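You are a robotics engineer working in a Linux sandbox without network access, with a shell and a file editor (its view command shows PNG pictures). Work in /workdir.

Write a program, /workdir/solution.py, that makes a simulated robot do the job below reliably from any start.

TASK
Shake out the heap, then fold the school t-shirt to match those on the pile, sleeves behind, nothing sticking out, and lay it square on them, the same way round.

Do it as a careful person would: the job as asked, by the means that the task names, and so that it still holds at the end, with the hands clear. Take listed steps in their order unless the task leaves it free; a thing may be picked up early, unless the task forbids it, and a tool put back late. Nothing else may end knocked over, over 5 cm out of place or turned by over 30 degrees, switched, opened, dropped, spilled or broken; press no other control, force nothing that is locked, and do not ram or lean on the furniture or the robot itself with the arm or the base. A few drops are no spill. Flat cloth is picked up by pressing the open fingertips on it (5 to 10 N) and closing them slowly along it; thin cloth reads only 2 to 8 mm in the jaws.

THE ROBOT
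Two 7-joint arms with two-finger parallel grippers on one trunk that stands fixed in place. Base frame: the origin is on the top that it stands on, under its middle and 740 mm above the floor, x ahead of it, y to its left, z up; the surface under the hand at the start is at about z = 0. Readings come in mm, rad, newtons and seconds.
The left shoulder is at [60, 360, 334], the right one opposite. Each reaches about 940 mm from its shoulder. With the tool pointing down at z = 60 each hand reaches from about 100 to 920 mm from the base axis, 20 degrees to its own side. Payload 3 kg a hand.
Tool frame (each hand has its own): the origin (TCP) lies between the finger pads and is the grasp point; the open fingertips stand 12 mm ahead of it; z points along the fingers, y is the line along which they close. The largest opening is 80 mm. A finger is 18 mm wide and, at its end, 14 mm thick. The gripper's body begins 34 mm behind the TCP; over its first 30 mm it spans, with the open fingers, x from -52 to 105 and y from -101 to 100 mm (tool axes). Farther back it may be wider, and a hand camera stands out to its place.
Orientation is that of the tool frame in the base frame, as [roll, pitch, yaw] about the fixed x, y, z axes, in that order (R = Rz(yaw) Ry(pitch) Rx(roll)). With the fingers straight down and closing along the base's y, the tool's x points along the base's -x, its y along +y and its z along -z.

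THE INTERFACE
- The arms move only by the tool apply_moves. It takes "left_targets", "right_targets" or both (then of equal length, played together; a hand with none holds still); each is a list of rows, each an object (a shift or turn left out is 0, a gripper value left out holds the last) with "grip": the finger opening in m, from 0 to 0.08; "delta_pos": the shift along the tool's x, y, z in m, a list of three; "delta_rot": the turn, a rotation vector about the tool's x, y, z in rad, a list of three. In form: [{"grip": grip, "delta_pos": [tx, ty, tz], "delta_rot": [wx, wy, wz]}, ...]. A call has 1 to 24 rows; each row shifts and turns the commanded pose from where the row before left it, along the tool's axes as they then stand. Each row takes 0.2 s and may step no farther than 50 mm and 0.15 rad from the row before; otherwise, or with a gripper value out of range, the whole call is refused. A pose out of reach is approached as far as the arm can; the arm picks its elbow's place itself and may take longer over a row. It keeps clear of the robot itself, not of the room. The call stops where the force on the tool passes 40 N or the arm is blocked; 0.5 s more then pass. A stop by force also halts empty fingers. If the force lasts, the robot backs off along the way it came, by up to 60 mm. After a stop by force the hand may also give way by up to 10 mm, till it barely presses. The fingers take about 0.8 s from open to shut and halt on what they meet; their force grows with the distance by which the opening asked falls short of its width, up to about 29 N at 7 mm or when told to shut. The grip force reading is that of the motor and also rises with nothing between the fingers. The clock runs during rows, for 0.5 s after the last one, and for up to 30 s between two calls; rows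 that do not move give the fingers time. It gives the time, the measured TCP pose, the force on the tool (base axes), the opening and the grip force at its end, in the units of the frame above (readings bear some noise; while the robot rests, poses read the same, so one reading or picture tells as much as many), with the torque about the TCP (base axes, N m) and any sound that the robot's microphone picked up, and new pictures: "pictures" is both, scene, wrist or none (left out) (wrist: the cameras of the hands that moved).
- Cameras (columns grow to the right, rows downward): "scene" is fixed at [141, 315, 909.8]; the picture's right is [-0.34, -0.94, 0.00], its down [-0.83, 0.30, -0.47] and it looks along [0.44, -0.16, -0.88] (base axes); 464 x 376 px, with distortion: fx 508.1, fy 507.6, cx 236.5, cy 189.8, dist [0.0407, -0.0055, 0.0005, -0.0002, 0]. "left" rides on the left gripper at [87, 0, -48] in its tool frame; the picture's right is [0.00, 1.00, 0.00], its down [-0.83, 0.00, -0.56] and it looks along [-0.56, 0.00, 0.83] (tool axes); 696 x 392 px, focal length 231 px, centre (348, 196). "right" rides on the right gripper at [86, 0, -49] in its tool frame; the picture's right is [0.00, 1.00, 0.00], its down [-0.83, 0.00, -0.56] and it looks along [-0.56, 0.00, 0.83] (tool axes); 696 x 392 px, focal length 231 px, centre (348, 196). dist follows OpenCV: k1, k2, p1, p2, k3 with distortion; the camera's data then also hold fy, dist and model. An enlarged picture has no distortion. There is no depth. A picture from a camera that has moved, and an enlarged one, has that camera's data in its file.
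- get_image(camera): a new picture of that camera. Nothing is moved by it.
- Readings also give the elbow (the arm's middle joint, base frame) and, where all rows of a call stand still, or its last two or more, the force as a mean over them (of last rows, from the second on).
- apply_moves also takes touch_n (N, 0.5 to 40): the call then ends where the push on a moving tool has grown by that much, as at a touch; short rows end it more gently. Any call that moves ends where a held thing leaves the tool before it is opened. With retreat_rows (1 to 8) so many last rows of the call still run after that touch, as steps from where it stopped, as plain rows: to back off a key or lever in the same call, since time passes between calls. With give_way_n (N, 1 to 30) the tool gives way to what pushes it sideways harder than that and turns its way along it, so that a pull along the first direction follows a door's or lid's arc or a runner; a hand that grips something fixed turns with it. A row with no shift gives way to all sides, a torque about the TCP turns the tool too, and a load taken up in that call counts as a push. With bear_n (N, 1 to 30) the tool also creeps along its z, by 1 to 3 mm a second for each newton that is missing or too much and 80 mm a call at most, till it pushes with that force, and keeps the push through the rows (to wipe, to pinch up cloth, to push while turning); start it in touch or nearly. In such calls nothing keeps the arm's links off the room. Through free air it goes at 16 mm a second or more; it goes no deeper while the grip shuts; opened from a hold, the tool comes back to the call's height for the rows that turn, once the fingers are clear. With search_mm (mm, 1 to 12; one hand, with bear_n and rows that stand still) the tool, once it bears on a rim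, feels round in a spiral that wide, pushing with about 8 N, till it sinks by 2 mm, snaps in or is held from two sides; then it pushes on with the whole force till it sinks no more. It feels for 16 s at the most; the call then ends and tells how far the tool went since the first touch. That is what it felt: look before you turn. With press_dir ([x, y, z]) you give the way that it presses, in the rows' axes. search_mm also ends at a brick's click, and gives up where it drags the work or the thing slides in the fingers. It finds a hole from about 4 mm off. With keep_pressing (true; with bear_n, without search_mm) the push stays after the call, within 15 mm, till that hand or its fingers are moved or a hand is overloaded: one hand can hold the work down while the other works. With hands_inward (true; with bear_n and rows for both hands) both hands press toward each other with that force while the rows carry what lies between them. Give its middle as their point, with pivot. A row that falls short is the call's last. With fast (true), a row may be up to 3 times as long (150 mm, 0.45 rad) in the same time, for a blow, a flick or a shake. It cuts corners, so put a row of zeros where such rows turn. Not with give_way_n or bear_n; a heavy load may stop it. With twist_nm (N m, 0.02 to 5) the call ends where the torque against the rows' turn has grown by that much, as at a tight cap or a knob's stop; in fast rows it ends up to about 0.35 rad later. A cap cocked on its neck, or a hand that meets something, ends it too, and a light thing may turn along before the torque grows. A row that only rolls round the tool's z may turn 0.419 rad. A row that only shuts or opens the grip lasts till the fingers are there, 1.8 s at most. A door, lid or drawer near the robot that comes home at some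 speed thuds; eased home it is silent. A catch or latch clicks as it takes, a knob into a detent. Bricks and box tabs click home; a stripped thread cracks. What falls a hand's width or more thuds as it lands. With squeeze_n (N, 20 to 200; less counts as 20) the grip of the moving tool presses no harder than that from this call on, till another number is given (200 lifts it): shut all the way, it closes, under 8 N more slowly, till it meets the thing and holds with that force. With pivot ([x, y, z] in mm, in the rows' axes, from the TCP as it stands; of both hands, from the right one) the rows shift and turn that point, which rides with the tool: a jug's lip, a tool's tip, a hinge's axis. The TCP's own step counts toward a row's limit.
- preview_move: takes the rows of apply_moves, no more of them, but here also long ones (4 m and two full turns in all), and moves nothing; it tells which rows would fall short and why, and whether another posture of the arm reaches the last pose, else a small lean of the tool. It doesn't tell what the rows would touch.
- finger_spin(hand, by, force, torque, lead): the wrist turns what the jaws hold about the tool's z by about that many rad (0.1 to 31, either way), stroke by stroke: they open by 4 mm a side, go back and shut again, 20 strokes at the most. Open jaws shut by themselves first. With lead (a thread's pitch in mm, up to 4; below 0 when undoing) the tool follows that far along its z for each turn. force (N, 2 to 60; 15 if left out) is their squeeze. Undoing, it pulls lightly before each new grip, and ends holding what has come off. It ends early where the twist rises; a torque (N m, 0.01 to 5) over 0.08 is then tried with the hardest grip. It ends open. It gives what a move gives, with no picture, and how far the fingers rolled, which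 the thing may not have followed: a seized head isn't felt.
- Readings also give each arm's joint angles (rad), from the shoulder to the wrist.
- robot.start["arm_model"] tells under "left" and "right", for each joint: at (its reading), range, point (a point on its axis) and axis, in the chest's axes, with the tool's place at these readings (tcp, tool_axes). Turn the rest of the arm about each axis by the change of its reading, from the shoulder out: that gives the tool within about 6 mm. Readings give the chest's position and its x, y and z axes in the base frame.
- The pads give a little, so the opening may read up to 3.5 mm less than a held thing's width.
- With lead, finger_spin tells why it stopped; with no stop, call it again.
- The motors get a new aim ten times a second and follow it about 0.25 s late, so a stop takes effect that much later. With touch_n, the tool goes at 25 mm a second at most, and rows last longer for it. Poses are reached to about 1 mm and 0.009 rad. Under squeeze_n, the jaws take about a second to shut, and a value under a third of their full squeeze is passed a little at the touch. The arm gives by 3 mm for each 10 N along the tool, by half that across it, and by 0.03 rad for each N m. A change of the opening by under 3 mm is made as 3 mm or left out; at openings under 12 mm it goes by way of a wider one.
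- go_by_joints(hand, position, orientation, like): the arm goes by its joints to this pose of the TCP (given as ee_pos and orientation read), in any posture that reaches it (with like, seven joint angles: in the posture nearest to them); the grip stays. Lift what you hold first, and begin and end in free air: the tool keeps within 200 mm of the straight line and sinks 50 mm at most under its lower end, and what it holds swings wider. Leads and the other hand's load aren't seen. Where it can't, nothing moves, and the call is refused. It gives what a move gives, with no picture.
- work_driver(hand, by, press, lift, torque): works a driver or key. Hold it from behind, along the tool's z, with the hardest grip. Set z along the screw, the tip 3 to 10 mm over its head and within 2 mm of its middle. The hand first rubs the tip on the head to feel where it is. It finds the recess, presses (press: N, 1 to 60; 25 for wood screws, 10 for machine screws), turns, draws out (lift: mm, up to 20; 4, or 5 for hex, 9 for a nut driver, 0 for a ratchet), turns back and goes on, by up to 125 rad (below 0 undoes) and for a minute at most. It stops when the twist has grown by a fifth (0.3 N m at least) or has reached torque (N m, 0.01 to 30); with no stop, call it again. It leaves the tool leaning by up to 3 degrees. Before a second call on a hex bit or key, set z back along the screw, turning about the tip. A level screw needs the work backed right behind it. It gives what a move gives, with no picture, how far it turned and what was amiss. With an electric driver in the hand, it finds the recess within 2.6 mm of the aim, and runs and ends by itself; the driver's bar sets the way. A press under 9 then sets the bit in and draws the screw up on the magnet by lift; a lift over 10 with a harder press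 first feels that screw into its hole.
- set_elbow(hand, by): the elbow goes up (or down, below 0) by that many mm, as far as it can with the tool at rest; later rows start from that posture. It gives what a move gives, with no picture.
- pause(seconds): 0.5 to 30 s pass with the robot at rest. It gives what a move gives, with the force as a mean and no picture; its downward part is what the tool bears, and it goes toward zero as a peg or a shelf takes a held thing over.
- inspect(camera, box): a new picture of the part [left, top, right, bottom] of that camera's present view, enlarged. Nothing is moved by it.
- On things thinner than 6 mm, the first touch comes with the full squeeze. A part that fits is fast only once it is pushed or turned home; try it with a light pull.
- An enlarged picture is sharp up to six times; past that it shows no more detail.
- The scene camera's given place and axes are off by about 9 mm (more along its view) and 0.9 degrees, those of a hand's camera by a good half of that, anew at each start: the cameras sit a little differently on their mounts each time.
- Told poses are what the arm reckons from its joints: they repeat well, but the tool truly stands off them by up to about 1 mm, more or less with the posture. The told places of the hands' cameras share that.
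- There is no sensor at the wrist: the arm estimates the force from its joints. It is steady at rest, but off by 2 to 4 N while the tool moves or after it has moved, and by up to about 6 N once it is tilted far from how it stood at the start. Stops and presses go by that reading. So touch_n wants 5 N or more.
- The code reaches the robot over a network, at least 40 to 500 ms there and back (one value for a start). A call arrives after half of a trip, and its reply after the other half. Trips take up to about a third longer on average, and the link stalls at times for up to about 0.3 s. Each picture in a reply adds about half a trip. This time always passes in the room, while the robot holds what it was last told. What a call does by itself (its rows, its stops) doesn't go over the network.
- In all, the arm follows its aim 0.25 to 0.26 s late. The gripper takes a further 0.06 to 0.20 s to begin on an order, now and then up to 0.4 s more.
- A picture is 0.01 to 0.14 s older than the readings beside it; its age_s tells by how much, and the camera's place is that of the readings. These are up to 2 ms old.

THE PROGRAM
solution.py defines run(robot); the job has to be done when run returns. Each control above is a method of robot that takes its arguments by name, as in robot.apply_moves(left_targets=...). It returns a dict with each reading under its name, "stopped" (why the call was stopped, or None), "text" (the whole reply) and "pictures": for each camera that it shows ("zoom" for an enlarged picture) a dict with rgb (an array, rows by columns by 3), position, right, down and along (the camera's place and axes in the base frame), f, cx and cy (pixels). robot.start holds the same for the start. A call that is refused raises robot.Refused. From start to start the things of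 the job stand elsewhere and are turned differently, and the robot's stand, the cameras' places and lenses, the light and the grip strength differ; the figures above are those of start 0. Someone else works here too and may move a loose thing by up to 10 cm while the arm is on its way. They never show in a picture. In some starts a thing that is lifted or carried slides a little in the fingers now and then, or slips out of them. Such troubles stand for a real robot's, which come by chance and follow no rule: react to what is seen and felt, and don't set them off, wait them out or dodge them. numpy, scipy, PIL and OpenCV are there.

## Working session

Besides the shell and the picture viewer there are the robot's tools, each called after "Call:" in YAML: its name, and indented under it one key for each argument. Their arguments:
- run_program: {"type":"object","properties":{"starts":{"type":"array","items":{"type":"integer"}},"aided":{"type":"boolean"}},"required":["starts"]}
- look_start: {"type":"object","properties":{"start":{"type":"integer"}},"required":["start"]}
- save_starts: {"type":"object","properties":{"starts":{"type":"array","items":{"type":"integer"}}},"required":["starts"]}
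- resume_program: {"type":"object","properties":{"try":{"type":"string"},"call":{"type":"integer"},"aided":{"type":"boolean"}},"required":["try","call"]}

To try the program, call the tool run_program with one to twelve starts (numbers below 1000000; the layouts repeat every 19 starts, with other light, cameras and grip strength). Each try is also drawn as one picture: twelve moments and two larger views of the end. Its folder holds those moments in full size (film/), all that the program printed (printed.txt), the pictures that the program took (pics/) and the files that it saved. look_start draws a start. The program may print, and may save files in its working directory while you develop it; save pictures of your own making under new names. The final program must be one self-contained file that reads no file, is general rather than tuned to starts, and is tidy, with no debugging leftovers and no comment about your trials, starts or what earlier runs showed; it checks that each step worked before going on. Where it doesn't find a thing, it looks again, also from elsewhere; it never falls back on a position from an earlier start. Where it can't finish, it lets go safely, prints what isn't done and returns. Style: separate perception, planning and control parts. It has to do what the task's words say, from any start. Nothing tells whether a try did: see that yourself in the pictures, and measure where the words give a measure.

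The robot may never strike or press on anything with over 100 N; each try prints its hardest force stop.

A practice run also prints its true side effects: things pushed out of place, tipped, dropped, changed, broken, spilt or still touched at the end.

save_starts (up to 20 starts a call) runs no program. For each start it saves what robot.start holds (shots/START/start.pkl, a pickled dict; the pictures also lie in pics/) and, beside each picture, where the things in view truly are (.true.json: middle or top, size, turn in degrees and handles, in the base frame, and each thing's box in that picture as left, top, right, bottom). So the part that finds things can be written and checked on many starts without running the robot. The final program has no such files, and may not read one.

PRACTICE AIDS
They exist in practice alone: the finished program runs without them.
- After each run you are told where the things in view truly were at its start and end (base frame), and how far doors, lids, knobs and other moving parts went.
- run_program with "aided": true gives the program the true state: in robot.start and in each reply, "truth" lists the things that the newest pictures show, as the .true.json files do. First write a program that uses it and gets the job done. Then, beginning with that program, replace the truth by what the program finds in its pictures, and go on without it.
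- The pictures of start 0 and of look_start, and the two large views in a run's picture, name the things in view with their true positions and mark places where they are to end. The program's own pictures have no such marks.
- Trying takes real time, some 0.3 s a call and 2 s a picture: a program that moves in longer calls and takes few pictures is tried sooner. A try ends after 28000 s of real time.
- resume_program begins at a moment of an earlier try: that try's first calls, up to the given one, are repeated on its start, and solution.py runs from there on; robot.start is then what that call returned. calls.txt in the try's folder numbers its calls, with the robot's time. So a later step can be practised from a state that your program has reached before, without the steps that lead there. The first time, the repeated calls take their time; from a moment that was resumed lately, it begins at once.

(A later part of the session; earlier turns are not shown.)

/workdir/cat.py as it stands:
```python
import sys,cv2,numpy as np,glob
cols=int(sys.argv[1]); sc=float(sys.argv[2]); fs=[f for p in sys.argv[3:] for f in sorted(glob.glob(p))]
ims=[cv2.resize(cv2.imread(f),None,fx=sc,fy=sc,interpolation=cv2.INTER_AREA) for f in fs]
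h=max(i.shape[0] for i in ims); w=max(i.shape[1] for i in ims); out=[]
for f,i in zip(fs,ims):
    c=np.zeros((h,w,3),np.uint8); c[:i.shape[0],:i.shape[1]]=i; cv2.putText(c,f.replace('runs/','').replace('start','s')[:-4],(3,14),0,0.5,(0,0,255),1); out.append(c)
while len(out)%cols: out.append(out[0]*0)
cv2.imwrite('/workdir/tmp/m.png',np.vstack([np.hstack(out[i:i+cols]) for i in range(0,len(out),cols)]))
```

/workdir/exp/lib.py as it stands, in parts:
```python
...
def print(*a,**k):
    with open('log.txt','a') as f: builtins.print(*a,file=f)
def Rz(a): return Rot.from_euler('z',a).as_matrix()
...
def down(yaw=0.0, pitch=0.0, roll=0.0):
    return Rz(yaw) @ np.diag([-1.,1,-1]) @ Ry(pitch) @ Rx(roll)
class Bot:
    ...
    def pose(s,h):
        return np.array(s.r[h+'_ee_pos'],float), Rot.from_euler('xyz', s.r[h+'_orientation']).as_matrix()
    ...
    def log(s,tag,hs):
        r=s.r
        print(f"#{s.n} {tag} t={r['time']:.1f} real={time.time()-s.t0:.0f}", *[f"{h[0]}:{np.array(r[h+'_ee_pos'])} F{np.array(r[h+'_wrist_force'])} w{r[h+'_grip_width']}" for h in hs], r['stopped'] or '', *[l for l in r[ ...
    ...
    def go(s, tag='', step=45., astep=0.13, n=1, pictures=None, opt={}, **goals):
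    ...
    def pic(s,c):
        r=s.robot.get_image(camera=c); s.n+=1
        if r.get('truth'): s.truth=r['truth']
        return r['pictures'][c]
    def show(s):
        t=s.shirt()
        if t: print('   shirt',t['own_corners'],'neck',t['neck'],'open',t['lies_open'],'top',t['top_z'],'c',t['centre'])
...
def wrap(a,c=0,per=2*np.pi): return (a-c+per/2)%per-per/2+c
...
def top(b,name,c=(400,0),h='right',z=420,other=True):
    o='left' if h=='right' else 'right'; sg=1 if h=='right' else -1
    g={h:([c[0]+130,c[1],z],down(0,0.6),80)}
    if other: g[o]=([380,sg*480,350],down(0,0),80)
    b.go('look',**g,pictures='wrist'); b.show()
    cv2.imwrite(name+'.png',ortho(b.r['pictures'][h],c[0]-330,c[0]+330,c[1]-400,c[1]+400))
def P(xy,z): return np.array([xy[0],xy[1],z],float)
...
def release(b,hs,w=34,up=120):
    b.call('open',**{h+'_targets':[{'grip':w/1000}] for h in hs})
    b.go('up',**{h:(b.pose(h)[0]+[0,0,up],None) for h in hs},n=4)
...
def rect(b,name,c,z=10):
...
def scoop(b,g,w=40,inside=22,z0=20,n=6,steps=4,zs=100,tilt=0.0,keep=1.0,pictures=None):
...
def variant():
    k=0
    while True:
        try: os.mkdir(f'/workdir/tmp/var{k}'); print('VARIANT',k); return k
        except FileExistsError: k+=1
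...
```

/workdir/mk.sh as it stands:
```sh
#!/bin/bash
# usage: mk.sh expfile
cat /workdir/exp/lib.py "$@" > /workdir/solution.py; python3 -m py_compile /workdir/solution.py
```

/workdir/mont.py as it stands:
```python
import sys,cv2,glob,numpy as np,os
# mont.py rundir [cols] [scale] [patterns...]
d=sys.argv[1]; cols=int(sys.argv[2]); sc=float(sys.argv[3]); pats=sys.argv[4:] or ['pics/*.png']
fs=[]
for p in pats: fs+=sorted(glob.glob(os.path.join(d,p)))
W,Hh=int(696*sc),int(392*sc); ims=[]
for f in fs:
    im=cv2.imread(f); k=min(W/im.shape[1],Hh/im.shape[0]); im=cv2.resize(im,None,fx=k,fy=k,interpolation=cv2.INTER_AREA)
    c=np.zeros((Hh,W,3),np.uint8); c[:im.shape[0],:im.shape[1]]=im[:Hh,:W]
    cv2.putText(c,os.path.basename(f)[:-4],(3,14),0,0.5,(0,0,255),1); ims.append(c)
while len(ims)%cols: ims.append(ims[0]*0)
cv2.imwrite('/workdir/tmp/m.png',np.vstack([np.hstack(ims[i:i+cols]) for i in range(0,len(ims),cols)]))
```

```bash
cd /workdir; python3 - <<'EOF'
import pickle
s=pickle.load(open('shots/0/start.pkl','rb'))
print(s.keys())
import pprint
pprint.pprint(s['arm_model']['right'],width=200)
print([j['range'] for j in s['arm_model']['left']['joints']] if 'joints' in s['arm_model']['left'] else '')
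print(s['pictures']['left'].keys())
EOF
for k in 0 1 2 3 5 8 9 10 11 13 17; do ls runs/004_start$k 2>/dev/null | head -0; done; cat runs/004_start2/printed.txt | head -30 | cut -c1-250
```

```text
dict_keys(['stopped', 'text', 'time', 'left_ee_pos', 'left_orientation', 'left_wrist_force', 'left_wrist_torque', 'left_grip_width', 'left_gripper_force', 'left_joint angles', 'left_elbow', 'right_ee_pos', 'right_orientation', 'right_wrist_force', 'right_wrist_torque', 'right_grip_width', 'right_gripper_force', 'right_joint angles', 'right_elbow', 'chest position', 'chest axes', 'pictures', 'arm_model'])
{'at': [0.54943, 0.22654, 0.08343, 1.80572, -0.02094, 1.11003, 0.64071],
 'axis': [[0.0, 0.0, 1.0], [-0.5222, 0.8528, 0.0], [0.1916, 0.1173, 0.9744], [-0.5897, 0.8074, 0.0187], [0.7184, 0.5351, -0.4444], [-0.5973, 0.802, 0.0], [0.0002, 0.0001, -1.0]],
 'point': [[60.0, -360.0, 0.0], [60.0, -360.0, 0.0], [120.5, -322.9, 308.0], [185.3, -275.2, 289.5], [491.6, -49.2, 192.7], [491.6, -49.2, 192.7], [562.2, 3.3, 85.7]],
 'range': [[-2.86234, 2.86234], [-1.72788, 1.72788], [-2.86234, 2.86234], [0.10472, 3.03687], [-2.86234, 2.86234], [-0.57596, 3.12414], [-3.64774, 2.07694]],
 'slides': [False, False, False, False, False, False, False],
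 'tcp': [562.2, 3.3, -14.3],
 'tool_axes': [[-1.0, 0.0005, -0.0002], [0.0005, 1.0, 0.0001], [0.0002, 0.0001, -1.0]]}

dict_keys(['position', 'right', 'down', 'along', 'f', 'cx', 'cy', 'age_s', 'rgb'])
[{'name': 'blue school t-shirt', 'centre': [411.0, 501.0, 32.0], 'corners': [[502.0, 412.0, 8.0], [519.0, 501.0, 2.0], [306.0, 563.0, 4.0], [298.0, 507.0, 4.0]], 'top_z': 111.0, 'own_corners': [[340.0, 465.0, 1.0], [403.0, 501.0, 1.0], [496.0, 430.0,
4.817325115203857
```

```bash
cd /workdir; cat > exp/kin.py <<'EOF'
class Arm:
    def __init__(s,start,h):
        m=start['arm_model'][h]; A=np.array(start['chest axes'],float).T; o=np.array(start['chest position'],float)
        s.at=np.array(m['at']); s.axis=np.array(m['axis'])@A.T; s.axis/=np.linalg.norm(s.axis,axis=1)[:,None]
        s.point=np.array(m['point'])@A.T+o; s.tcp=A@np.array(m['tcp'])+o; s.R=A@np.array(m['tool_axes']).T
        s.lo,s.hi=np.array(m['range']).T; s.sh=s.point[0]
    def fk(s,q):
        R=np.eye(3); t=np.zeros(3); ax=[]; pt=[]
        for a,p,d in zip(s.axis,s.point,q-s.at):
            ax.append(R@a); pt.append(R@p+t)
            K=np.array([[0,-a[2],a[1]],[a[2],0,-a[0]],[-a[1],a[0],0]]); Q=np.eye(3)+np.sin(d)*K+(1-np.cos(d))*K@K
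            t=t+R@(p-Q@p); R=R@Q
        return R@s.tcp+t,R@s.R,np.array(ax),np.array(pt)
    def ik(s,p,R,q=None,pull=0.3,it=60):
        if q is None:
            d=p-200*R[:,2]-s.sh; a=np.arctan2(d[1],d[0]); q=np.array([a,0.2,0,2.2,0,0.7,0.])
            R0=s.fk(q)[1]; q[6]=wrap(np.arctan2(R[:,0]@R0[:,1],R[:,0]@R0[:,0]),-0.785)
        q=np.clip(q,s.lo+.03,s.hi-.03)
        for i in range(it):
            p0,R0,ax,pt=s.fk(q); e=np.r_[(p-p0)/300,Rot.from_matrix(R@R0.T).as_rotvec()]
            J=np.r_[np.cross(ax,p0-pt).T/300,ax.T]; free=np.ones(7)
            for _ in range(2):
                Jf=J*free; Ji=Jf.T@np.linalg.inv(Jf@Jf.T+1e-3*np.eye(6))
                dq=Ji@e+(np.eye(7)-Ji@Jf)@(np.array([0,0,-q[2],0,0,0,0])*pull*free*(i<it-15))
                free=((q+dq>s.lo+.03)&(q+dq<s.hi-.03))*1.
                if free.all(): break
            q=np.clip(q+dq*min(1,0.4/max(1e-9,abs(dq).max())),s.lo+.03,s.hi-.03)
            if abs(dq).max()<1e-4: break
        p0,R0,_,_=s.fk(q)
        return q,np.linalg.norm(p-p0)+300*Rot.from_matrix(R@R0.T).magnitude()
def arms(b):
    import pickle
    st=b.robot.start if 'arm_model' in b.robot.start else pickle.load(open('/workdir/shots/16/start.pkl','rb'))
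    b.arm={h:Arm(st,h) for h in H}
def jgo(b,h,p,R):
    q,e=b.arm[h].ik(np.array(p,float),R)
    b.r=b.robot.go_by_joints(hand=h,position=list(map(float,p)),orientation=list(Rot.from_matrix(R).as_euler('xyz')),like=list(q)); b.n+=1
    b.log('jgo',[h]); print('   ik',np.round(q,2).tolist(),round(e,1),'got',b.r[h+'_joint angles'])
EOF
cat > tmp/t.py <<'EOF'
exec(open('/workdir/exp/lib.py').read()); exec(open('/workdir/exp/kin.py').read())
from builtins import print
st=pickle.load(open('/workdir/shots/16/start.pkl','rb')); A={h:Arm(st,h) for h in H}
print(A['left'].fk(np.array([2.826, -0.588, -2.026, 2.836, -1.539, 0.52, 0.698]))[:2])
t=time.time()
for h,p,R in [('left',[165,82,38],down(-np.pi/2)),('right',[165,-61,38],down(np.pi/2)),('left',[545,82,38],down(-np.pi/2)),('right',[545,-61,38],down(np.pi/2)),('left',[545,82,38],down(np.pi/2)),('right',[545,-61,38],down(-np.pi/2))]:
    q,e=A[h].ik(np.array(p,float),R); print(h,p,np.round(q,2).tolist(),e)
print(time.time()-t)
EOF
python3 tmp/t.py
```

```text
(array([164.5,  82. ,  38.7]), array([[-0.,  1.,  0.],
       [ 1.,  0., -0.],
       [-0.,  0., -1.]]))
left [165, 82, 38] [1.75, 0.22, -0.26, 2.9, 1.05, 0.07, -1.13] 0.0004391464807014373
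right [165, -61, 38] [0.97, 0.21, 0.1, 2.9, -0.6, 0.04, 0.1] 6.83403903318529e-05
left [545, 82, 38] [0.7, 0.64, -0.16, 2.19, 2.83, 0.25, 2.05] 299.08316701331955
right [545, -61, 38] [0.55, 0.57, 0.0, 2.12, -0.0, 0.45, -1.02] 1.4860496097198572e-05
left [545, 82, 38] [0.58, 0.55, -0.05, 2.16, 0.06, 0.43, 2.05] 0.015120815429827123
right [545, -61, 38] [0.66, 0.58, -0.09, 2.12, 0.12, 0.45, 2.04] 0.0284997406698463
0.04709458351135254
```

```bash
cd /workdir; python3 - <<'EOF'
s=open('exp/kin.py').read()
s=s.replace("q=np.array([a,0.2,0,2.2,0,0.7,0.])","q=np.array([a*s.axis[0,2],0.2,0,2.2,0,0.7,0.])")
s=s.replace("q[6]=wrap(np.arctan2(R[:,0]@R0[:,1],R[:,0]@R0[:,0]),-0.785)","q[6]=wrap(np.arctan2(R[:,0]@R0[:,1],R[:,0]@R0[:,0])*np.sign(s.axis[6]@s.R[:,2]),(s.lo[6]+s.hi[6])/2)")
open('exp/kin.py','w').write(s)
EOF
cat >> tmp/t.py <<'EOF'
print(st['arm_model']['left'])
EOF
python3 tmp/t.py
cat > exp/e10.py <<'EOF'
def run(robot):
    b=Bot(robot); arms(b)
    c=np.array([426.3,12.1]); L=403; u=np.array([1.,0.017]); v=np.array([-u[1],u[0]]); a=0.017
    e=c-u*(L/2-22)
    g={'left':(e+v*72,u,down(a-np.pi/2)),'right':(e-v*72,u,down(a+np.pi/2))}
    jgo(b,'right',P(e-v*110+u*30,200),g['right'][2]); jgo(b,'left',P(e+v*110+u*30,200),g['left'][2])
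    scoop(b,g,z0=20,w=44,inside=30,keep=0.5); b.show()
    def path(pts): return {h:[([x,11+(72 if h=='left' else -72),z],None) for x,z in pts] for h in H}
    b.go('drag',**path([(255,35),(175,40)])); b.show()
    x0,x1=175,562
    b.go('over',**path([((x0+x1)/2-(x1-x0)/2*np.cos(t),34+160*np.sin(t)) for t in np.linspace(0,np.pi,13)[1:]]),n=1,step=40,pictures='wrist'); b.show()
    release(b,H,w=40); b.go('apart',left=([450,130,250],None),right=([450,-130,250],None))
    top(b,'o4',(400,0)); rect(b,'pack',(400,0))
EOF
./mk.sh exp/kin.py exp/e10.py
```

```text
(array([164.5,  82. ,  38.7]), array([[-0.,  1.,  0.],
       [ 1.,  0., -0.],
       [-0.,  0., -1.]]))
left [165, 82, 38] [0.87, 0.2, 0.11, 2.92, -0.88, 0.03, 0.29] 0.00035628357092446243
right [165, -61, 38] [0.97, 0.21, 0.1, 2.9, -0.6, 0.04, 0.1] 6.83403902812764e-05
left [545, 82, 38] [0.52, 0.55, -0.0, 2.16, 0.0, 0.43, -1.05] 1.749542705639886e-05
right [545, -61, 38] [0.55, 0.57, 0.0, 2.12, -0.0, 0.45, -1.02] 1.4860495345726473e-05
left [545, 82, 38] [0.58, 0.55, -0.05, 2.16, 0.07, 0.43, 2.05] 0.015758757701684133
right [545, -61, 38] [0.66, 0.58, -0.09, 2.12, 0.12, 0.45, 2.04] 0.0284997406698463
0.046393394470214844
{'at': [0.12374, -1.05802, -0.50649, 2.87176, -0.45501, 1.29765, -0.0103], 'range': [[-2.86234, 2.86234], [-1.72788, 1.72788], [-2.86234, 2.86234], [0.10472, 3.03687], [-2.86234, 2.86234], [-0.57596, 3.12414], [-3.64774, 2.07694]], 'point': [[60.0, 360.0, 0.0], [60.0, 360.0, 0.0], [-213.2, 394.0, 155.1], [-173.2, 429.3, 217.9], [216.2, 469.8, 185.8], [216.2, 469.8, 185.8], [304.2, 470.8, 78.8]], 'axis': [[0.0, 0.0, -1.0], [0.1235, 0.9924, 0.0], [0.8647, -0.1076, -0.4906], [-0.1282, 0.8972, -0.4227], [-0.9629, -0.0106, 0.2697], [-0.0108, 0.9999, 0.0005], [0.0, -0.0005, 1.0]], 'slides': [False, False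, False, False, False, False, False], 'tcp': [304.2, 470.9, -21.2], 'tool_axes': [[-1.0, -0.0005, 0.0], [-0.0005, 1.0, 0.0005], [0.0, 0.0005, -1.0]]}
```

Call:
resume_program:
  try: "014_start35"
  call: 34
  aided: true

```text
start 35: the program ran to its end; ended at 127 s after 10 calls; force stops 0; side effects: none; picture: runs/018_start35/film.png
truly, at the start (base frame, mm): blue school t-shirt middle [557.0, 304.0, 32.0], its own corners (two of the hem, then the upper outer ends) [[478.0, 316.0, 1.0], [551.0, 309.0, 1.0], [585.0, 198.0, 1.0], [519.0, 391.0, 1.0]], the middle of its top edge [634.0, 265.0, 5.0], 21% lying open; dial middle [800.0, -140.0, 208.0], turned to 0.0 degrees (shut 0.0, open 355.0); kitchen timer middle [800.0, -140.0, 177.0], turned 0.0 degrees
truly, at the end (base frame, mm): blue school t-shirt middle [484.0, 9.0, 14.0], its own corners (two of the hem, then the upper outer ends) [[518.0, 58.0, 2.0], [482.0, -38.0, 16.0], [550.0, -28.0, 3.0], [541.0, 57.0, 1.0]], the middle of its top edge [610.0, -10.0, 2.0], 31% lying open; dial middle [800.0, -140.0, 208.0], turned to 0.0 degrees (shut 0.0, open 355.0); kitchen timer middle [800.0, -140.0, 177.0], turned 0.0 degrees
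truly, parts that move: dial turns from 0 (shut) to 355 (open) degrees: 0 at the start, 0 to 0 on the way, 0 at the end; gadget drawer slides from 0 (shut) to 390 (open) mm: 0 at the start, 0 to 0 on the way, 0 at the end
```

```bash
cd /workdir; cat runs/018_start35/log.txt | cut -c1-200; python3 mont.py runs/018_start35 3 0.7 'pics/05*.png' o4.png
```

```text
#1 jgo t=99.7 real=5 r:[ 278.  -100.4  199.9] F[2.7 0.7 0.5] w79.5 
   ik [0.87, -0.42, -0.0, 2.89, -0.0, 0.67, -0.72] 0.0 got [0.857, -0.417, 0.019, 2.889, 0.007, 0.668, -0.719]
#2 jgo t=105.7 real=13 l:[274.6 119.8 199.8] F[0.6 0.3 1.6] w79.9 
   ik [-1.31, 0.92, 2.01, 2.86, -0.97, 1.06, -0.02] 0.0 got [-1.299, 0.934, 2.0, 2.855, -0.984, 1.079, -0.002]
#3 over t=107.4 real=18 l:[253.9  80.   20.5] F[-0.3  1.1  0.5] w44.0 r:[256.  -62.8  20. ] F[ 1.4 -0.3  1.1] w43.5 
#4 close t=109.6 real=36 l:[264.4  79.9  17.9] F[-1.   0.2  4.3] w6.3 r:[267.3 -62.5  16.8] F[0.  0.4 6.4] w3.8 
   shirt [[605.0, 61.0, 13.0], [577.0, -35.0, 21.0], [297.0, -56.0, 18.0], [287.0, 46.0, 13.0]] neck [241.0, -8.0, 8.0] open 0.49 top 41.0 c [416.0, 9.0, 8.0]
#5 drag t=111.4 real=50 l:[175.6  83.7  38.3] F[1.9 0.1 0.8] w4.8 r:[175.1 -61.7  38.7] F[1.8 0.  0. ] w3.6 
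   shirt [[516.0, 55.0, 13.0], [485.0, -40.0, 21.0], [206.0, -56.0, 25.0], [196.0, 52.0, 14.0]] neck [155.0, -5.0, 26.0] open 0.49 top 46.0 c [324.0, 7.0, 10.0]
#6 over t=118.9 real=110 l:[561.2  82.3  34. ] F[ 1.1 -1.3  1.6] w4.8 r:[561.6 -59.9  32.6] F[1.3 0.6 1.1] w3.6 
   shirt [[522.0, 60.0, 1.0], [487.0, -41.0, 18.0], [558.0, -30.0, 3.0], [549.0, 59.0, 1.0]] neck [541.0, -6.0, 29.0] open 0.26 top 40.0 c [487.0, 9.0, 14.0]
#7 open t=120.4 real=122 l:[561.   82.5  34.1] F[ 1.3 -0.8  1.1] w39.8 r:[561.4 -60.   32.7] F[1.5 0.3 0.7] w39.8 
#8 up t=122.0 real=130 l:[561.4  83.  153.5] F[ 0.5  0.6 -0.9] w39.8 r:[561.7 -59.8 152.7] F[1.5 0.4 0.1] w39.8 
#9 apart t=123.6 real=132 l:[449.9 130.4 250.6] F[ 1.2 -0.5  0.7] w39.8 r:[ 450.1 -130.7  249.7] F[2.  0.7 0.7] w39.8 
#10 look t=127.0 real=137 l:[380.7 479.9 351.1] F[ 0.6 -0.9  0.2] w79.8 r:[529.2   1.  419.3] F[1.5 0.1 0.6] w79.7 
   shirt [[518.0, 58.0, 2.0], [482.0, -38.0, 16.0], [550.0, -28.0, 3.0], [541.0, 57.0, 1.0]] neck [610.0, -10.0, 2.0] open 0.31 top 42.0 c [484.0, 9.0, 14.0]
   rect pack [501.4  13.1 237.5 205.9   2.2] fill 0.899
```

View /workdir/tmp/m.png

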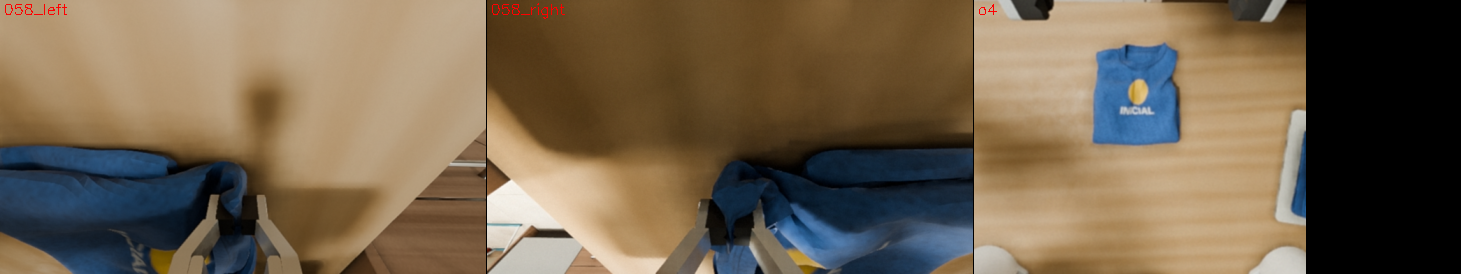

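```bash
cd /workdir; rm -rf tmp/var*; cat > exp/e11.py <<'EOF'
def run(robot):
    b=Bot(robot); arms(b); V=variant()
    X=np.array([1.,0]); Y=np.array([0,1.])
    b.go('cam',left=([470,330,170],down(-np.pi/2,-0.45)))
    if V==0: e,d,R,kw=np.array([383,10.]),X,down(np.pi/2),dict(w=50,inside=36,keep=0.3); L=205
    if V==1: e,d,R,kw=np.array([403,10.]),Y,down(0),dict(w=36,inside=18,keep=0); L=205
    if V==2: d=np.array([.77,.64]); e,R,kw=np.array([386,-88.]),down(np.pi/2+0.69),dict(w=54,inside=44,keep=0.3); L=270
    jgo(b,'right',P(e,160),R)
    scoop(b,{'right':(e,d,R)},z0=26,**kw); b.show()
    u=d if V==2 else X
    p=b.pose('right')[0][:2]
    b.go('lift',right=[(P(p+u*10,100),None),(P(p+u*70,L),None),(P(p+u*130,L+70),None)],n=3); b.pic('left'); b.pic('right'); b.show()
    q=p+u*190
    b.go('lay',right=[(P(q,L+50),None),(P(q-u*30,L),None),(P(q-u*140,L/2),None),(P(q-u*(L+40),36),None)],n=3); b.pic('left'); b.show()
    release(b,['right'],w=50)
    top(b,'o5',(400,0)); rect(b,'pack',(400,0))
EOF
./mk.sh exp/kin.py exp/e11.py
```

```text
(no output)
```

Call:
resume_program:
  try: "018_start35"
  call: 44
  aided: true

```text
start 35: the program ran to its end; ended at 150 s after 12 calls; force stops 0; side effects: none; picture: runs/019_start35/film.png
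truly, at the start (base frame, mm): blue school t-shirt middle [557.0, 304.0, 32.0], its own corners (two of the hem, then the upper outer ends) [[478.0, 316.0, 1.0], [551.0, 309.0, 1.0], [585.0, 198.0, 1.0], [519.0, 391.0, 1.0]], the middle of its top edge [634.0, 265.0, 5.0], 21% lying open; dial middle [800.0, -140.0, 208.0], turned to 0.0 degrees (shut 0.0, open 355.0); kitchen timer middle [800.0, -140.0, 177.0], turned 0.0 degrees
truly, at the end (base frame, mm): blue school t-shirt middle [451.0, 18.0, 19.0], its own corners (two of the hem, then the upper outer ends) [[431.0, 36.0, 2.0], [488.0, -46.0, 16.0], [518.0, -20.0, 4.0], [506.0, 70.0, 1.0]], the middle of its top edge [560.0, 10.0, 19.0], 28% lying open; dial middle [800.0, -140.0, 208.0], turned to 0.0 degrees (shut 0.0, open 355.0); kitchen timer middle [800.0, -140.0, 177.0], turned 0.0 degrees
truly, parts that move: dial turns from 0 (shut) to 355 (open) degrees: 0 at the start, 0 to 0 on the way, 0 at the end; gadget drawer slides from 0 (shut) to 390 (open) mm: 0 at the start, 0 to 0 on the way, 0 at the end
```

Call:
resume_program:
  try: "018_start35"
  call: 44
  aided: true

```text
start 35: the program ran to its end; ended at 151 s after 12 calls; force stops 0; side effects: none; picture: runs/020_start35/film.png
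truly, at the start (base frame, mm): blue school t-shirt middle [557.0, 304.0, 32.0], its own corners (two of the hem, then the upper outer ends) [[478.0, 316.0, 1.0], [551.0, 309.0, 1.0], [585.0, 198.0, 1.0], [519.0, 391.0, 1.0]], the middle of its top edge [634.0, 265.0, 5.0], 21% lying open; dial middle [800.0, -140.0, 208.0], turned to 0.0 degrees (shut 0.0, open 355.0); kitchen timer middle [800.0, -140.0, 177.0], turned 0.0 degrees
truly, at the end (base frame, mm): blue school t-shirt middle [464.0, 13.0, 22.0], its own corners (two of the hem, then the upper outer ends) [[436.0, 20.0, 2.0], [519.0, -69.0, 2.0], [487.0, 16.0, 6.0], [485.0, 100.0, 1.0]], the middle of its top edge [584.0, -3.0, 2.0], 26% lying open; dial middle [800.0, -140.0, 208.0], turned to 0.0 degrees (shut 0.0, open 355.0); kitchen timer middle [800.0, -140.0, 177.0], turned 0.0 degrees
truly, parts that move: dial turns from 0 (shut) to 355 (open) degrees: 0 at the start, 0 to 0 on the way, 0 at the end
```

Call:
resume_program:
  try: "018_start35"
  call: 44
  aided: true

```text
start 35: the program ran to its end; ended at 153 s after 12 calls; force stops 0; side effects: none; picture: runs/021_start35/film.png
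truly, at the start (base frame, mm): blue school t-shirt middle [557.0, 304.0, 32.0], its own corners (two of the hem, then the upper outer ends) [[478.0, 316.0, 1.0], [551.0, 309.0, 1.0], [585.0, 198.0, 1.0], [519.0, 391.0, 1.0]], the middle of its top edge [634.0, 265.0, 5.0], 21% lying open; dial middle [800.0, -140.0, 208.0], turned to 0.0 degrees (shut 0.0, open 355.0); kitchen timer middle [800.0, -140.0, 177.0], turned 0.0 degrees
truly, at the end (base frame, mm): blue school t-shirt middle [395.0, -52.0, 15.0], its own corners (two of the hem, then the upper outer ends) [[470.0, -1.0, 2.0], [442.0, -97.0, 9.0], [426.0, -59.0, 5.0], [464.0, 146.0, 7.0]], the middle of its top edge [503.0, -56.0, 8.0], 38% lying open; dial middle [800.0, -140.0, 208.0], turned to 0.0 degrees (shut 0.0, open 355.0); kitchen timer middle [800.0, -140.0, 177.0], turned 0.0 degrees
truly, parts that move: dial turns from 0 (shut) to 355 (open) degrees: 0 at the start, 0 to 0 on the way, 0 at the end
```

```bash
cd /workdir; for r in 019 020 021; do grep -E 'VAR|close|rect|stop|reach' runs/${r}_start35/log.txt | cut -c1-200; ls runs/${r}_start35/pics/*.png | tr '\n' ' ' | sed 's/runs[^ ]*pics.//g'; done
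```

```text
VARIANT 0
#4 close t=137.1 real=21 r:[400.8   9.9  17.3] F[1.  1.  4.6] w3.6 
   rect pack [450.9  19.4 229.4 226.6  12.2] fill 0.781
064_left.png 064_right.png 072_left.png 073_right.png 076_left.png 079_left.png 079_right.png VARIANT 1
#4 close t=138.0 real=28 r:[403.7  10.7  16.8] F[ 1.8 -1.4  6.2] w2.0 
   rect pack [486.7  13.  225.3 222.6  44.4] fill 0.75
065_left.png 065_right.png 073_left.png 074_right.png 076_left.png 080_left.png 080_right.png VARIANT 2
#4 close t=137.8 real=23 r:[405.2 -71.1  21.4] F[ 1.5 -0.5  4.2] w6.9 
   rect pack [391.7 -14.5 299.3 255.6 -79.9] fill 0.742
065_left.png 065_right.png 073_left.png 074_right.png 076_left.png 080_left.png 080_right.png 
```

```bash
cd /workdir; python3 - <<'EOF'
import cv2,glob,numpy as np
rows=[]
for r in ('019','020','021'):
    fs=sorted(glob.glob(f'runs/{r}_start35/pics/*.png'))
    ims=[cv2.imread(fs[i])[:300,130:570] for i in (2,3,4)]+[cv2.imread(f'runs/{r}_start35/o5.png')[130:430+30,180:620][:300]]
    rows.append(np.hstack(ims))
cv2.imwrite('tmp/m.png',cv2.resize(np.vstack(rows),None,fx=.8,fy=.8,interpolation=cv2.INTER_AREA))
EOF
```

```text
(no output)
```

View /workdir/tmp/m.png

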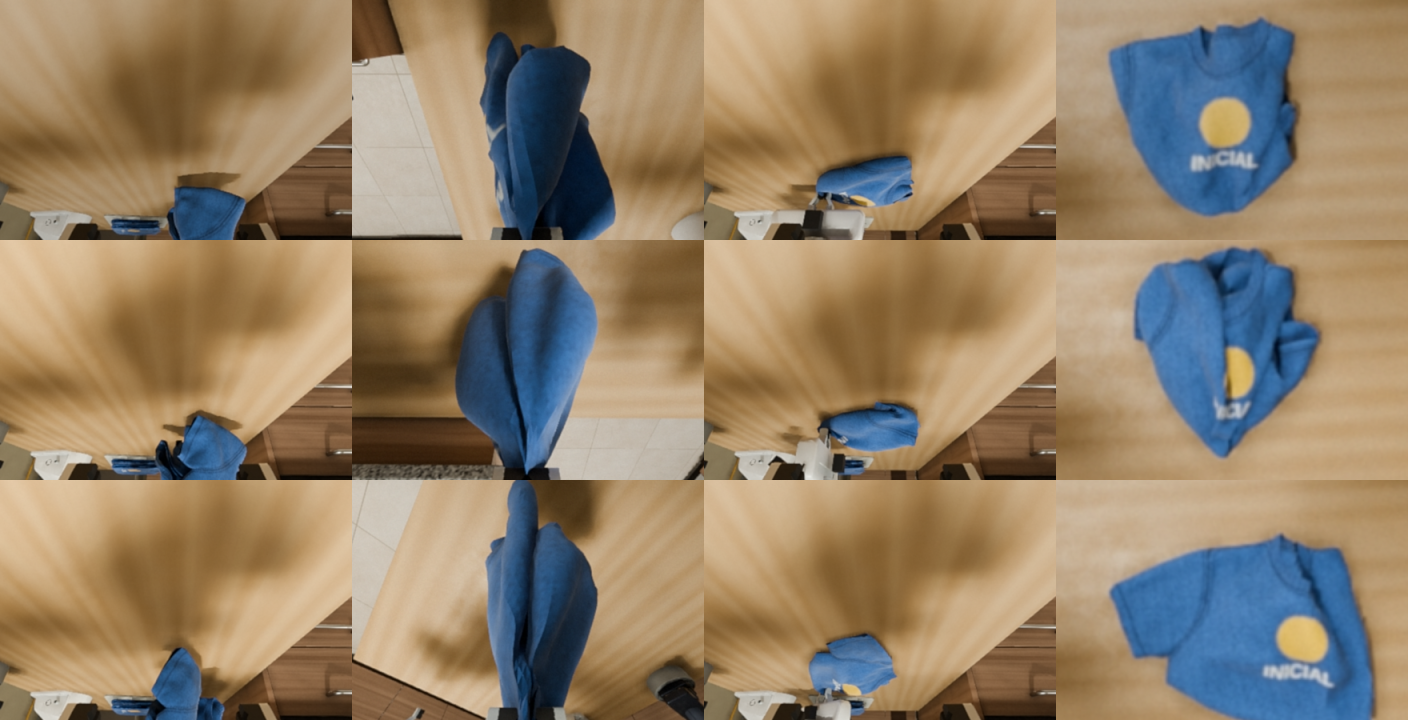

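```bash
cd /workdir; rm -rf tmp/var*; cat > exp/e12.py <<'EOF'
def run(robot):
    b=Bot(robot); arms(b); V=variant()
    X=np.array([1.,0]); Y=np.array([0,1.])
    if V==0: e,d,R,kw=np.array([383,10.]),X,down(np.pi/2),dict(w=50,inside=36,keep=0.3); a0=0
    if V==1: d=np.array([.77,.64]); e,R,kw=np.array([386,-88.]),down(np.pi/2+0.69),dict(w=54,inside=44,keep=0.3); a0=0.69
    if V==1: R=down(0.69-np.pi/2)
    jgo(b,'right',P(e,160),R)
    scoop(b,{'right':(e,d,R)},z0=26,**kw); b.show()
    p=b.pose('right')[0][:2]
    if V==0: pts=[((370,5),24),((330,-30),24),((315,-100),24),((320,-200),24),((328,-280),50),((326,-335),85),((320,-400),80),((312,-480),72),((304,-560),70)]
    else: pts=[((390,-90),26),((365,-180),26),((350,-280),50),((340,-335),85),((327,-400),80),((311,-480),72),((290,-585),70)]
    path=[]; a=a0
    for q,z in pts:
        q=np.array(q,float); dl=np.linalg.norm(q-p); t=np.arctan2(*(p-q)[::-1]); a=t+2*np.arctan(np.tan((a-t)/2)*np.exp(-dl/150)); p=q
        path.append((P(q,z),Rz(a-a0)@R))
    b.go('drag',right=path[:-4],step=25); b.show(); b.pic('right')
    b.go('drag',right=path[-4:],step=25); b.show(); b.pic('right')
    release(b,['right'],w=50)
    top(b,'o5',(330,-380))
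EOF
./mk.sh exp/kin.py exp/e12.py
```

```text
(no output)
```

Call:
resume_program:
  try: "018_start35"
  call: 44
  aided: true

```text
start 35: the program ran to its end; ended at 144 s after 10 calls; force stops 0; side effects: none; picture: runs/022_start35/film.png
truly, at the start (base frame, mm): blue school t-shirt middle [557.0, 304.0, 32.0], its own corners (two of the hem, then the upper outer ends) [[478.0, 316.0, 1.0], [551.0, 309.0, 1.0], [585.0, 198.0, 1.0], [519.0, 391.0, 1.0]], the middle of its top edge [634.0, 265.0, 5.0], 21% lying open; dial middle [800.0, -140.0, 208.0], turned to 0.0 degrees (shut 0.0, open 355.0); kitchen timer middle [800.0, -140.0, 177.0], turned 0.0 degrees
truly, at the end (base frame, mm): blue school t-shirt middle [345.0, -207.0, 14.0], its own corners (two of the hem, then the upper outer ends) [[302.0, -159.0, 2.0], [390.0, -217.0, 14.0], [396.0, -148.0, 3.0], [311.0, -137.0, 1.0]], the middle of its top edge [390.0, -87.0, 2.0], 30% lying open; folded school t-shirt middle [313.0, -463.0, 18.0], turned -100.0 degrees; folded school t-shirt middle [315.0, -460.0, 39.0], turned -97.0 degrees; laundry board middle [313.0, -457.0, 4.0], turned -99.0 degrees
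truly, parts that move: dial turns from 0 (shut) to 355 (open) degrees: 0 at the start, 0 to 0 on the way, 0 at the end
```

Call:
resume_program:
  try: "018_start35"
  call: 44
  aided: true

```text
start 35: the program ran to its end; ended at 150 s after 10 calls; force stops 0; side effects: none; picture: runs/023_start35/film.png
truly, at the start (base frame, mm): blue school t-shirt middle [557.0, 304.0, 32.0], its own corners (two of the hem, then the upper outer ends) [[478.0, 316.0, 1.0], [551.0, 309.0, 1.0], [585.0, 198.0, 1.0], [519.0, 391.0, 1.0]], the middle of its top edge [634.0, 265.0, 5.0], 21% lying open; dial middle [800.0, -140.0, 208.0], turned to 0.0 degrees (shut 0.0, open 355.0); kitchen timer middle [800.0, -140.0, 177.0], turned 0.0 degrees
truly, at the end (base frame, mm): blue school t-shirt middle [293.0, -478.0, 38.0], its own corners (two of the hem, then the upper outer ends) [[288.0, -419.0, 10.0], [317.0, -502.0, 53.0], [344.0, -462.0, 12.0], [307.0, -404.0, 9.0]], the middle of its top edge [399.0, -421.0, 10.0], 29% lying open; laundry board middle [313.0, -457.0, 4.0], turned -99.0 degrees
truly, parts that move: dial turns from 0 (shut) to 355 (open) degrees: 0 at the start, 0 to 0 on the way, 0 at the end
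```

```bash
cd /workdir; for r in 022 023; do grep -E 'VAR|close|drag|stop|reach' runs/${r}_start35/log.txt | cut -c1-250; done; python3 cat.py 2 0.8 runs/022_start35/o5.png runs/023_start35/o5.png
```

```text
VARIANT 0
#3 close t=134.4 real=37 r:[401.6  10.5  17.7] F[ 0.1 -1.   5.5] w3.6 
#4 drag t=138.4 real=62 r:[ 328.5 -280.7   48.4] F[0.9 1.1 0.7] w3.5 
#6 drag t=139.6 real=71 r:[ 328.2 -292.4   56.2] F[1.4 0.5 0.1] w3.5  right hand out of reach, approached as far as the arm can: row 1 (row 1: joint 4 at its end (1 is at the shoulder); short by 8.0 mm and 0.017 rad)
#9 up t=142.0 real=81 r:[ 328.2 -292.4   56.1] F[1.4 0.4 0.2] w49.6  right hand out of reach, approached as far as the arm can: row 1 (row 1: joint 4 at its end (1 is at the shoulder); short by 30.0 mm and 0.0 rad)
#10 look t=143.4 real=84 l:[380.9 479.6 351. ] F[ 0.2 -0.8  0.2] w79.8 r:[ 328.2 -292.4   56.1] F[1.4 0.3 0.2] w79.5  right hand out of reach, approached as far as the arm can: row 1 (row 1: joint 4 at its end (1 is at the shoulder); short by 17.0 mm
VARIANT 1
#3 close t=134.2 real=23 r:[405.  -71.4  21.7] F[0.8 0.2 4.5] w7.0 
#4 drag t=136.9 real=43 r:[ 349.2 -280.1   49.3] F[ 1.3  0.1 -1. ] w6.7 
#6 drag t=143.3 real=96 r:[ 289.3 -584.8   70.2] F[2.  3.5 7.2] w6.9 
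```

View /workdir/tmp/m.png

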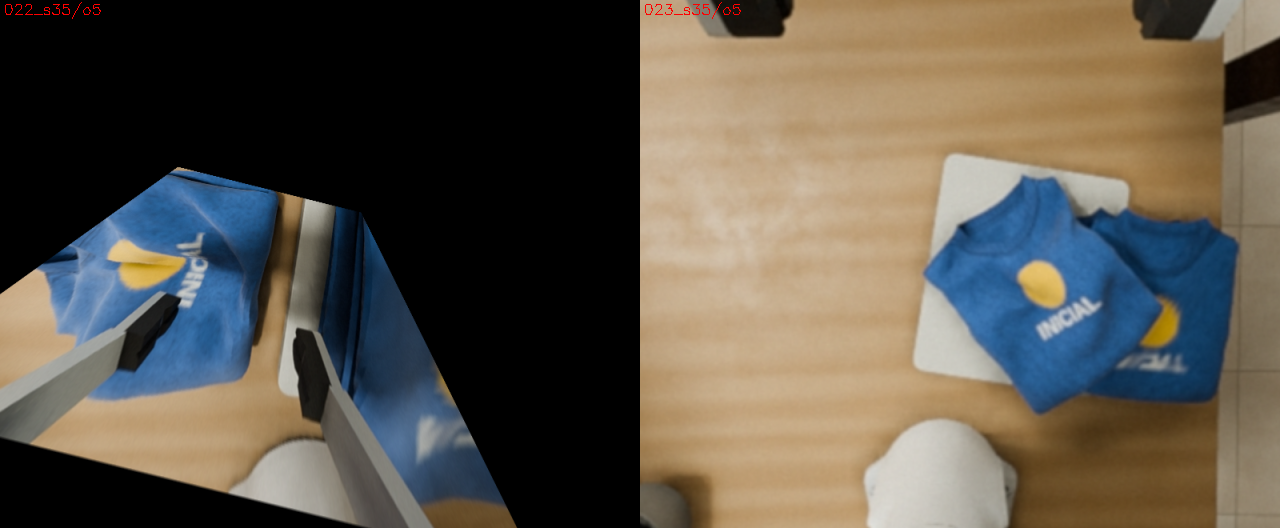

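```bash
cd /workdir; rm -rf tmp/var*; cat > exp/e12.py <<'EOF'
def run(robot):
    b=Bot(robot); arms(b); V=variant()
    p,R=b.pose('right'); p=p[:2]; a0=0.69
    pts=[((400,-90),26),((385,-180),26),((375,-250),40),((368,-310),90),((365,-360),110),((355,-420),110),((335,-500),100),((305,-595),90)]
    path=[]; a=a0
    for q,z in pts:
        q=np.array(q,float); dl=np.linalg.norm(q-p); t=np.arctan2(*(p-q)[::-1]); a=t+2*np.arctan(np.tan((a-t)/2)*np.exp(-dl/150)); p=q
        path.append((P(q,z),Rz(a-a0)@R))
    b.go('drag',right=path[:-4],step=25); b.show(); b.pic('right')
    b.go('drag',right=path[-4:-2],step=20); b.show(); b.pic('right')
    b.go('drag',right=path[-2:],step=20); b.show(); b.pic('right')
    release(b,['right'],w=50)
    top(b,'o5',(330,-380))
EOF
./mk.sh exp/kin.py exp/e12.py
```

```text
(no output)
```

Call:
resume_program:
  try: "023_start35"
  call: 47
  aided: true

```text
start 35: the program ran to its end; ended at 149 s after 9 calls; force stops 0; side effects: none; picture: runs/024_start35/film.png
truly, at the start (base frame, mm): blue school t-shirt middle [557.0, 304.0, 32.0], its own corners (two of the hem, then the upper outer ends) [[478.0, 316.0, 1.0], [551.0, 309.0, 1.0], [585.0, 198.0, 1.0], [519.0, 391.0, 1.0]], the middle of its top edge [634.0, 265.0, 5.0], 21% lying open; dial middle [800.0, -140.0, 208.0], turned to 0.0 degrees (shut 0.0, open 355.0); kitchen timer middle [800.0, -140.0, 177.0], turned 0.0 degrees
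truly, at the end (base frame, mm): blue school t-shirt middle [319.0, -485.0, 61.0], its own corners (two of the hem, then the upper outer ends) [[319.0, -402.0, 51.0], [343.0, -521.0, 68.0], [371.0, -447.0, 52.0], [333.0, -396.0, 41.0]], the middle of its top edge [427.0, -426.0, 35.0], 31% lying open; folded school t-shirt middle [306.0, -486.0, 39.0], turned -104.0 degrees; folded school t-shirt middle [309.0, -474.0, 18.0], turned -103.0 degrees; laundry board middle [313.0, -457.0, 4.0], turned -99.0 degrees
truly, parts that move: dial turns from 0 (shut) to 355 (open) degrees: 0 at the start, 0 to 0 on the way, 0 at the end
```

```bash
cd /workdir; for r in 024; do grep -E 'VAR|close|drag|stop|reach' runs/${r}_start35/log.txt | cut -c1-250; done; python3 mont.py runs/024_start35 3 0.7 'pics/0[6-9]*right.png' o5.png
```

```text
VARIANT 0
#1 drag t=137.2 real=20 r:[ 367.2 -309.9   89.7] F[ 0.9  0.  -0.6] w6.7 
#3 drag t=139.5 real=36 r:[ 355.3 -420.4  110.2] F[ 1.6  0.6 -0.5] w6.7 
#5 drag t=142.6 real=60 r:[ 304.  -594.6   90.5] F[1.6 0.6 0.4] w6.7 
```

View /workdir/tmp/m.png

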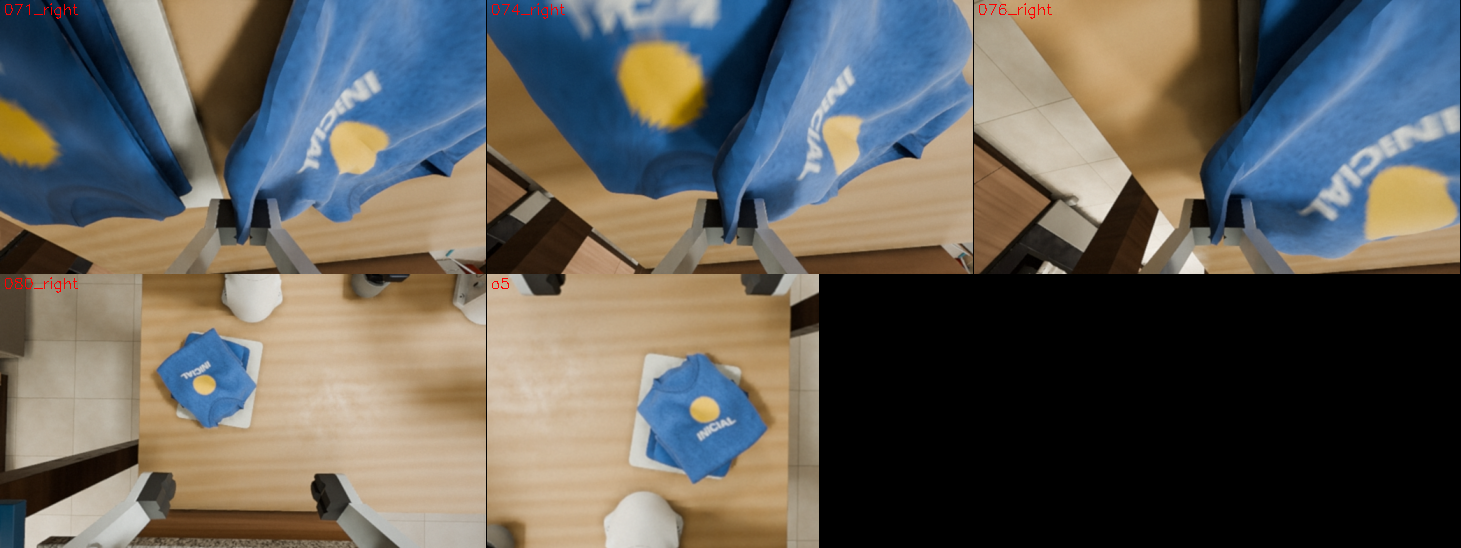

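```bash
cd /workdir; ls runs/004_start2/pics/*.png runs/007_start1/pics/*.png runs/007_start11/pics/*.png | tr '\n' ' '; grep -n "def run" -A22 runs/004_start2/solution.py | head -40
```

```text
runs/004_start2/pics/000_left.png runs/004_start2/pics/000_right.png runs/004_start2/pics/000_scene.png runs/004_start2/pics/001_left.png runs/004_start2/pics/001_right.png runs/007_start1/pics/000_left.png runs/007_start1/pics/000_right.png runs/007_start1/pics/000_scene.png runs/007_start1/pics/001_left.png runs/007_start1/pics/001_right.png runs/007_start1/pics/002_left.png runs/007_start1/pics/002_right.png runs/007_start1/pics/004_left.png runs/007_start1/pics/004_right.png runs/007_start11/pics/000_left.png runs/007_start11/pics/000_right.png runs/007_start11/pics/000_scene.png runs/007_start11/pics/001_left.png runs/007_start11/pics/001_right.png runs/007_start11/pics/002_left.png runs/007_start11/pics/002_right.png runs/007_start11/pics/004_left.png runs/007_start11/pics/004_right.png 19:def run(robot):
20-    r=robot.start
21-    def go(L,Rr,pics='both'):
22-        nonlocal r
23-        a=pose(r,'left'); b=pose(r,'right')
24-        n=1
25-        for (p0,R0),(p1,R1) in ((a,L),(b,Rr)):
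26-            n=max(n,int(np.linalg.norm(np.array(p1)-p0)/45)+1,int(Rot.from_matrix(R0.T@R1).magnitude()/0.14)+1)
27-        t=time.time()
28-        r=robot.apply_moves(left_targets=rows(*a,np.array(L[0],float),L[1],n),right_targets=rows(*b,np.array(Rr[0],float),Rr[1],n),pictures=pics)
29-        print(r.get('truth')); print(time.time()-t)
30-    go(([400,250,550],down(0,0.6)),([400,-250,550],down(0,0.6)),'wrist')
```

```bash
cd /workdir; python3 cat.py 4 0.55 runs/004_start{2,8,10,13}/pics/001_{right,left}.png runs/007_start{1,11}/pics/00{1,2,4}_{right,left}.png
```

```text
(no output)
```

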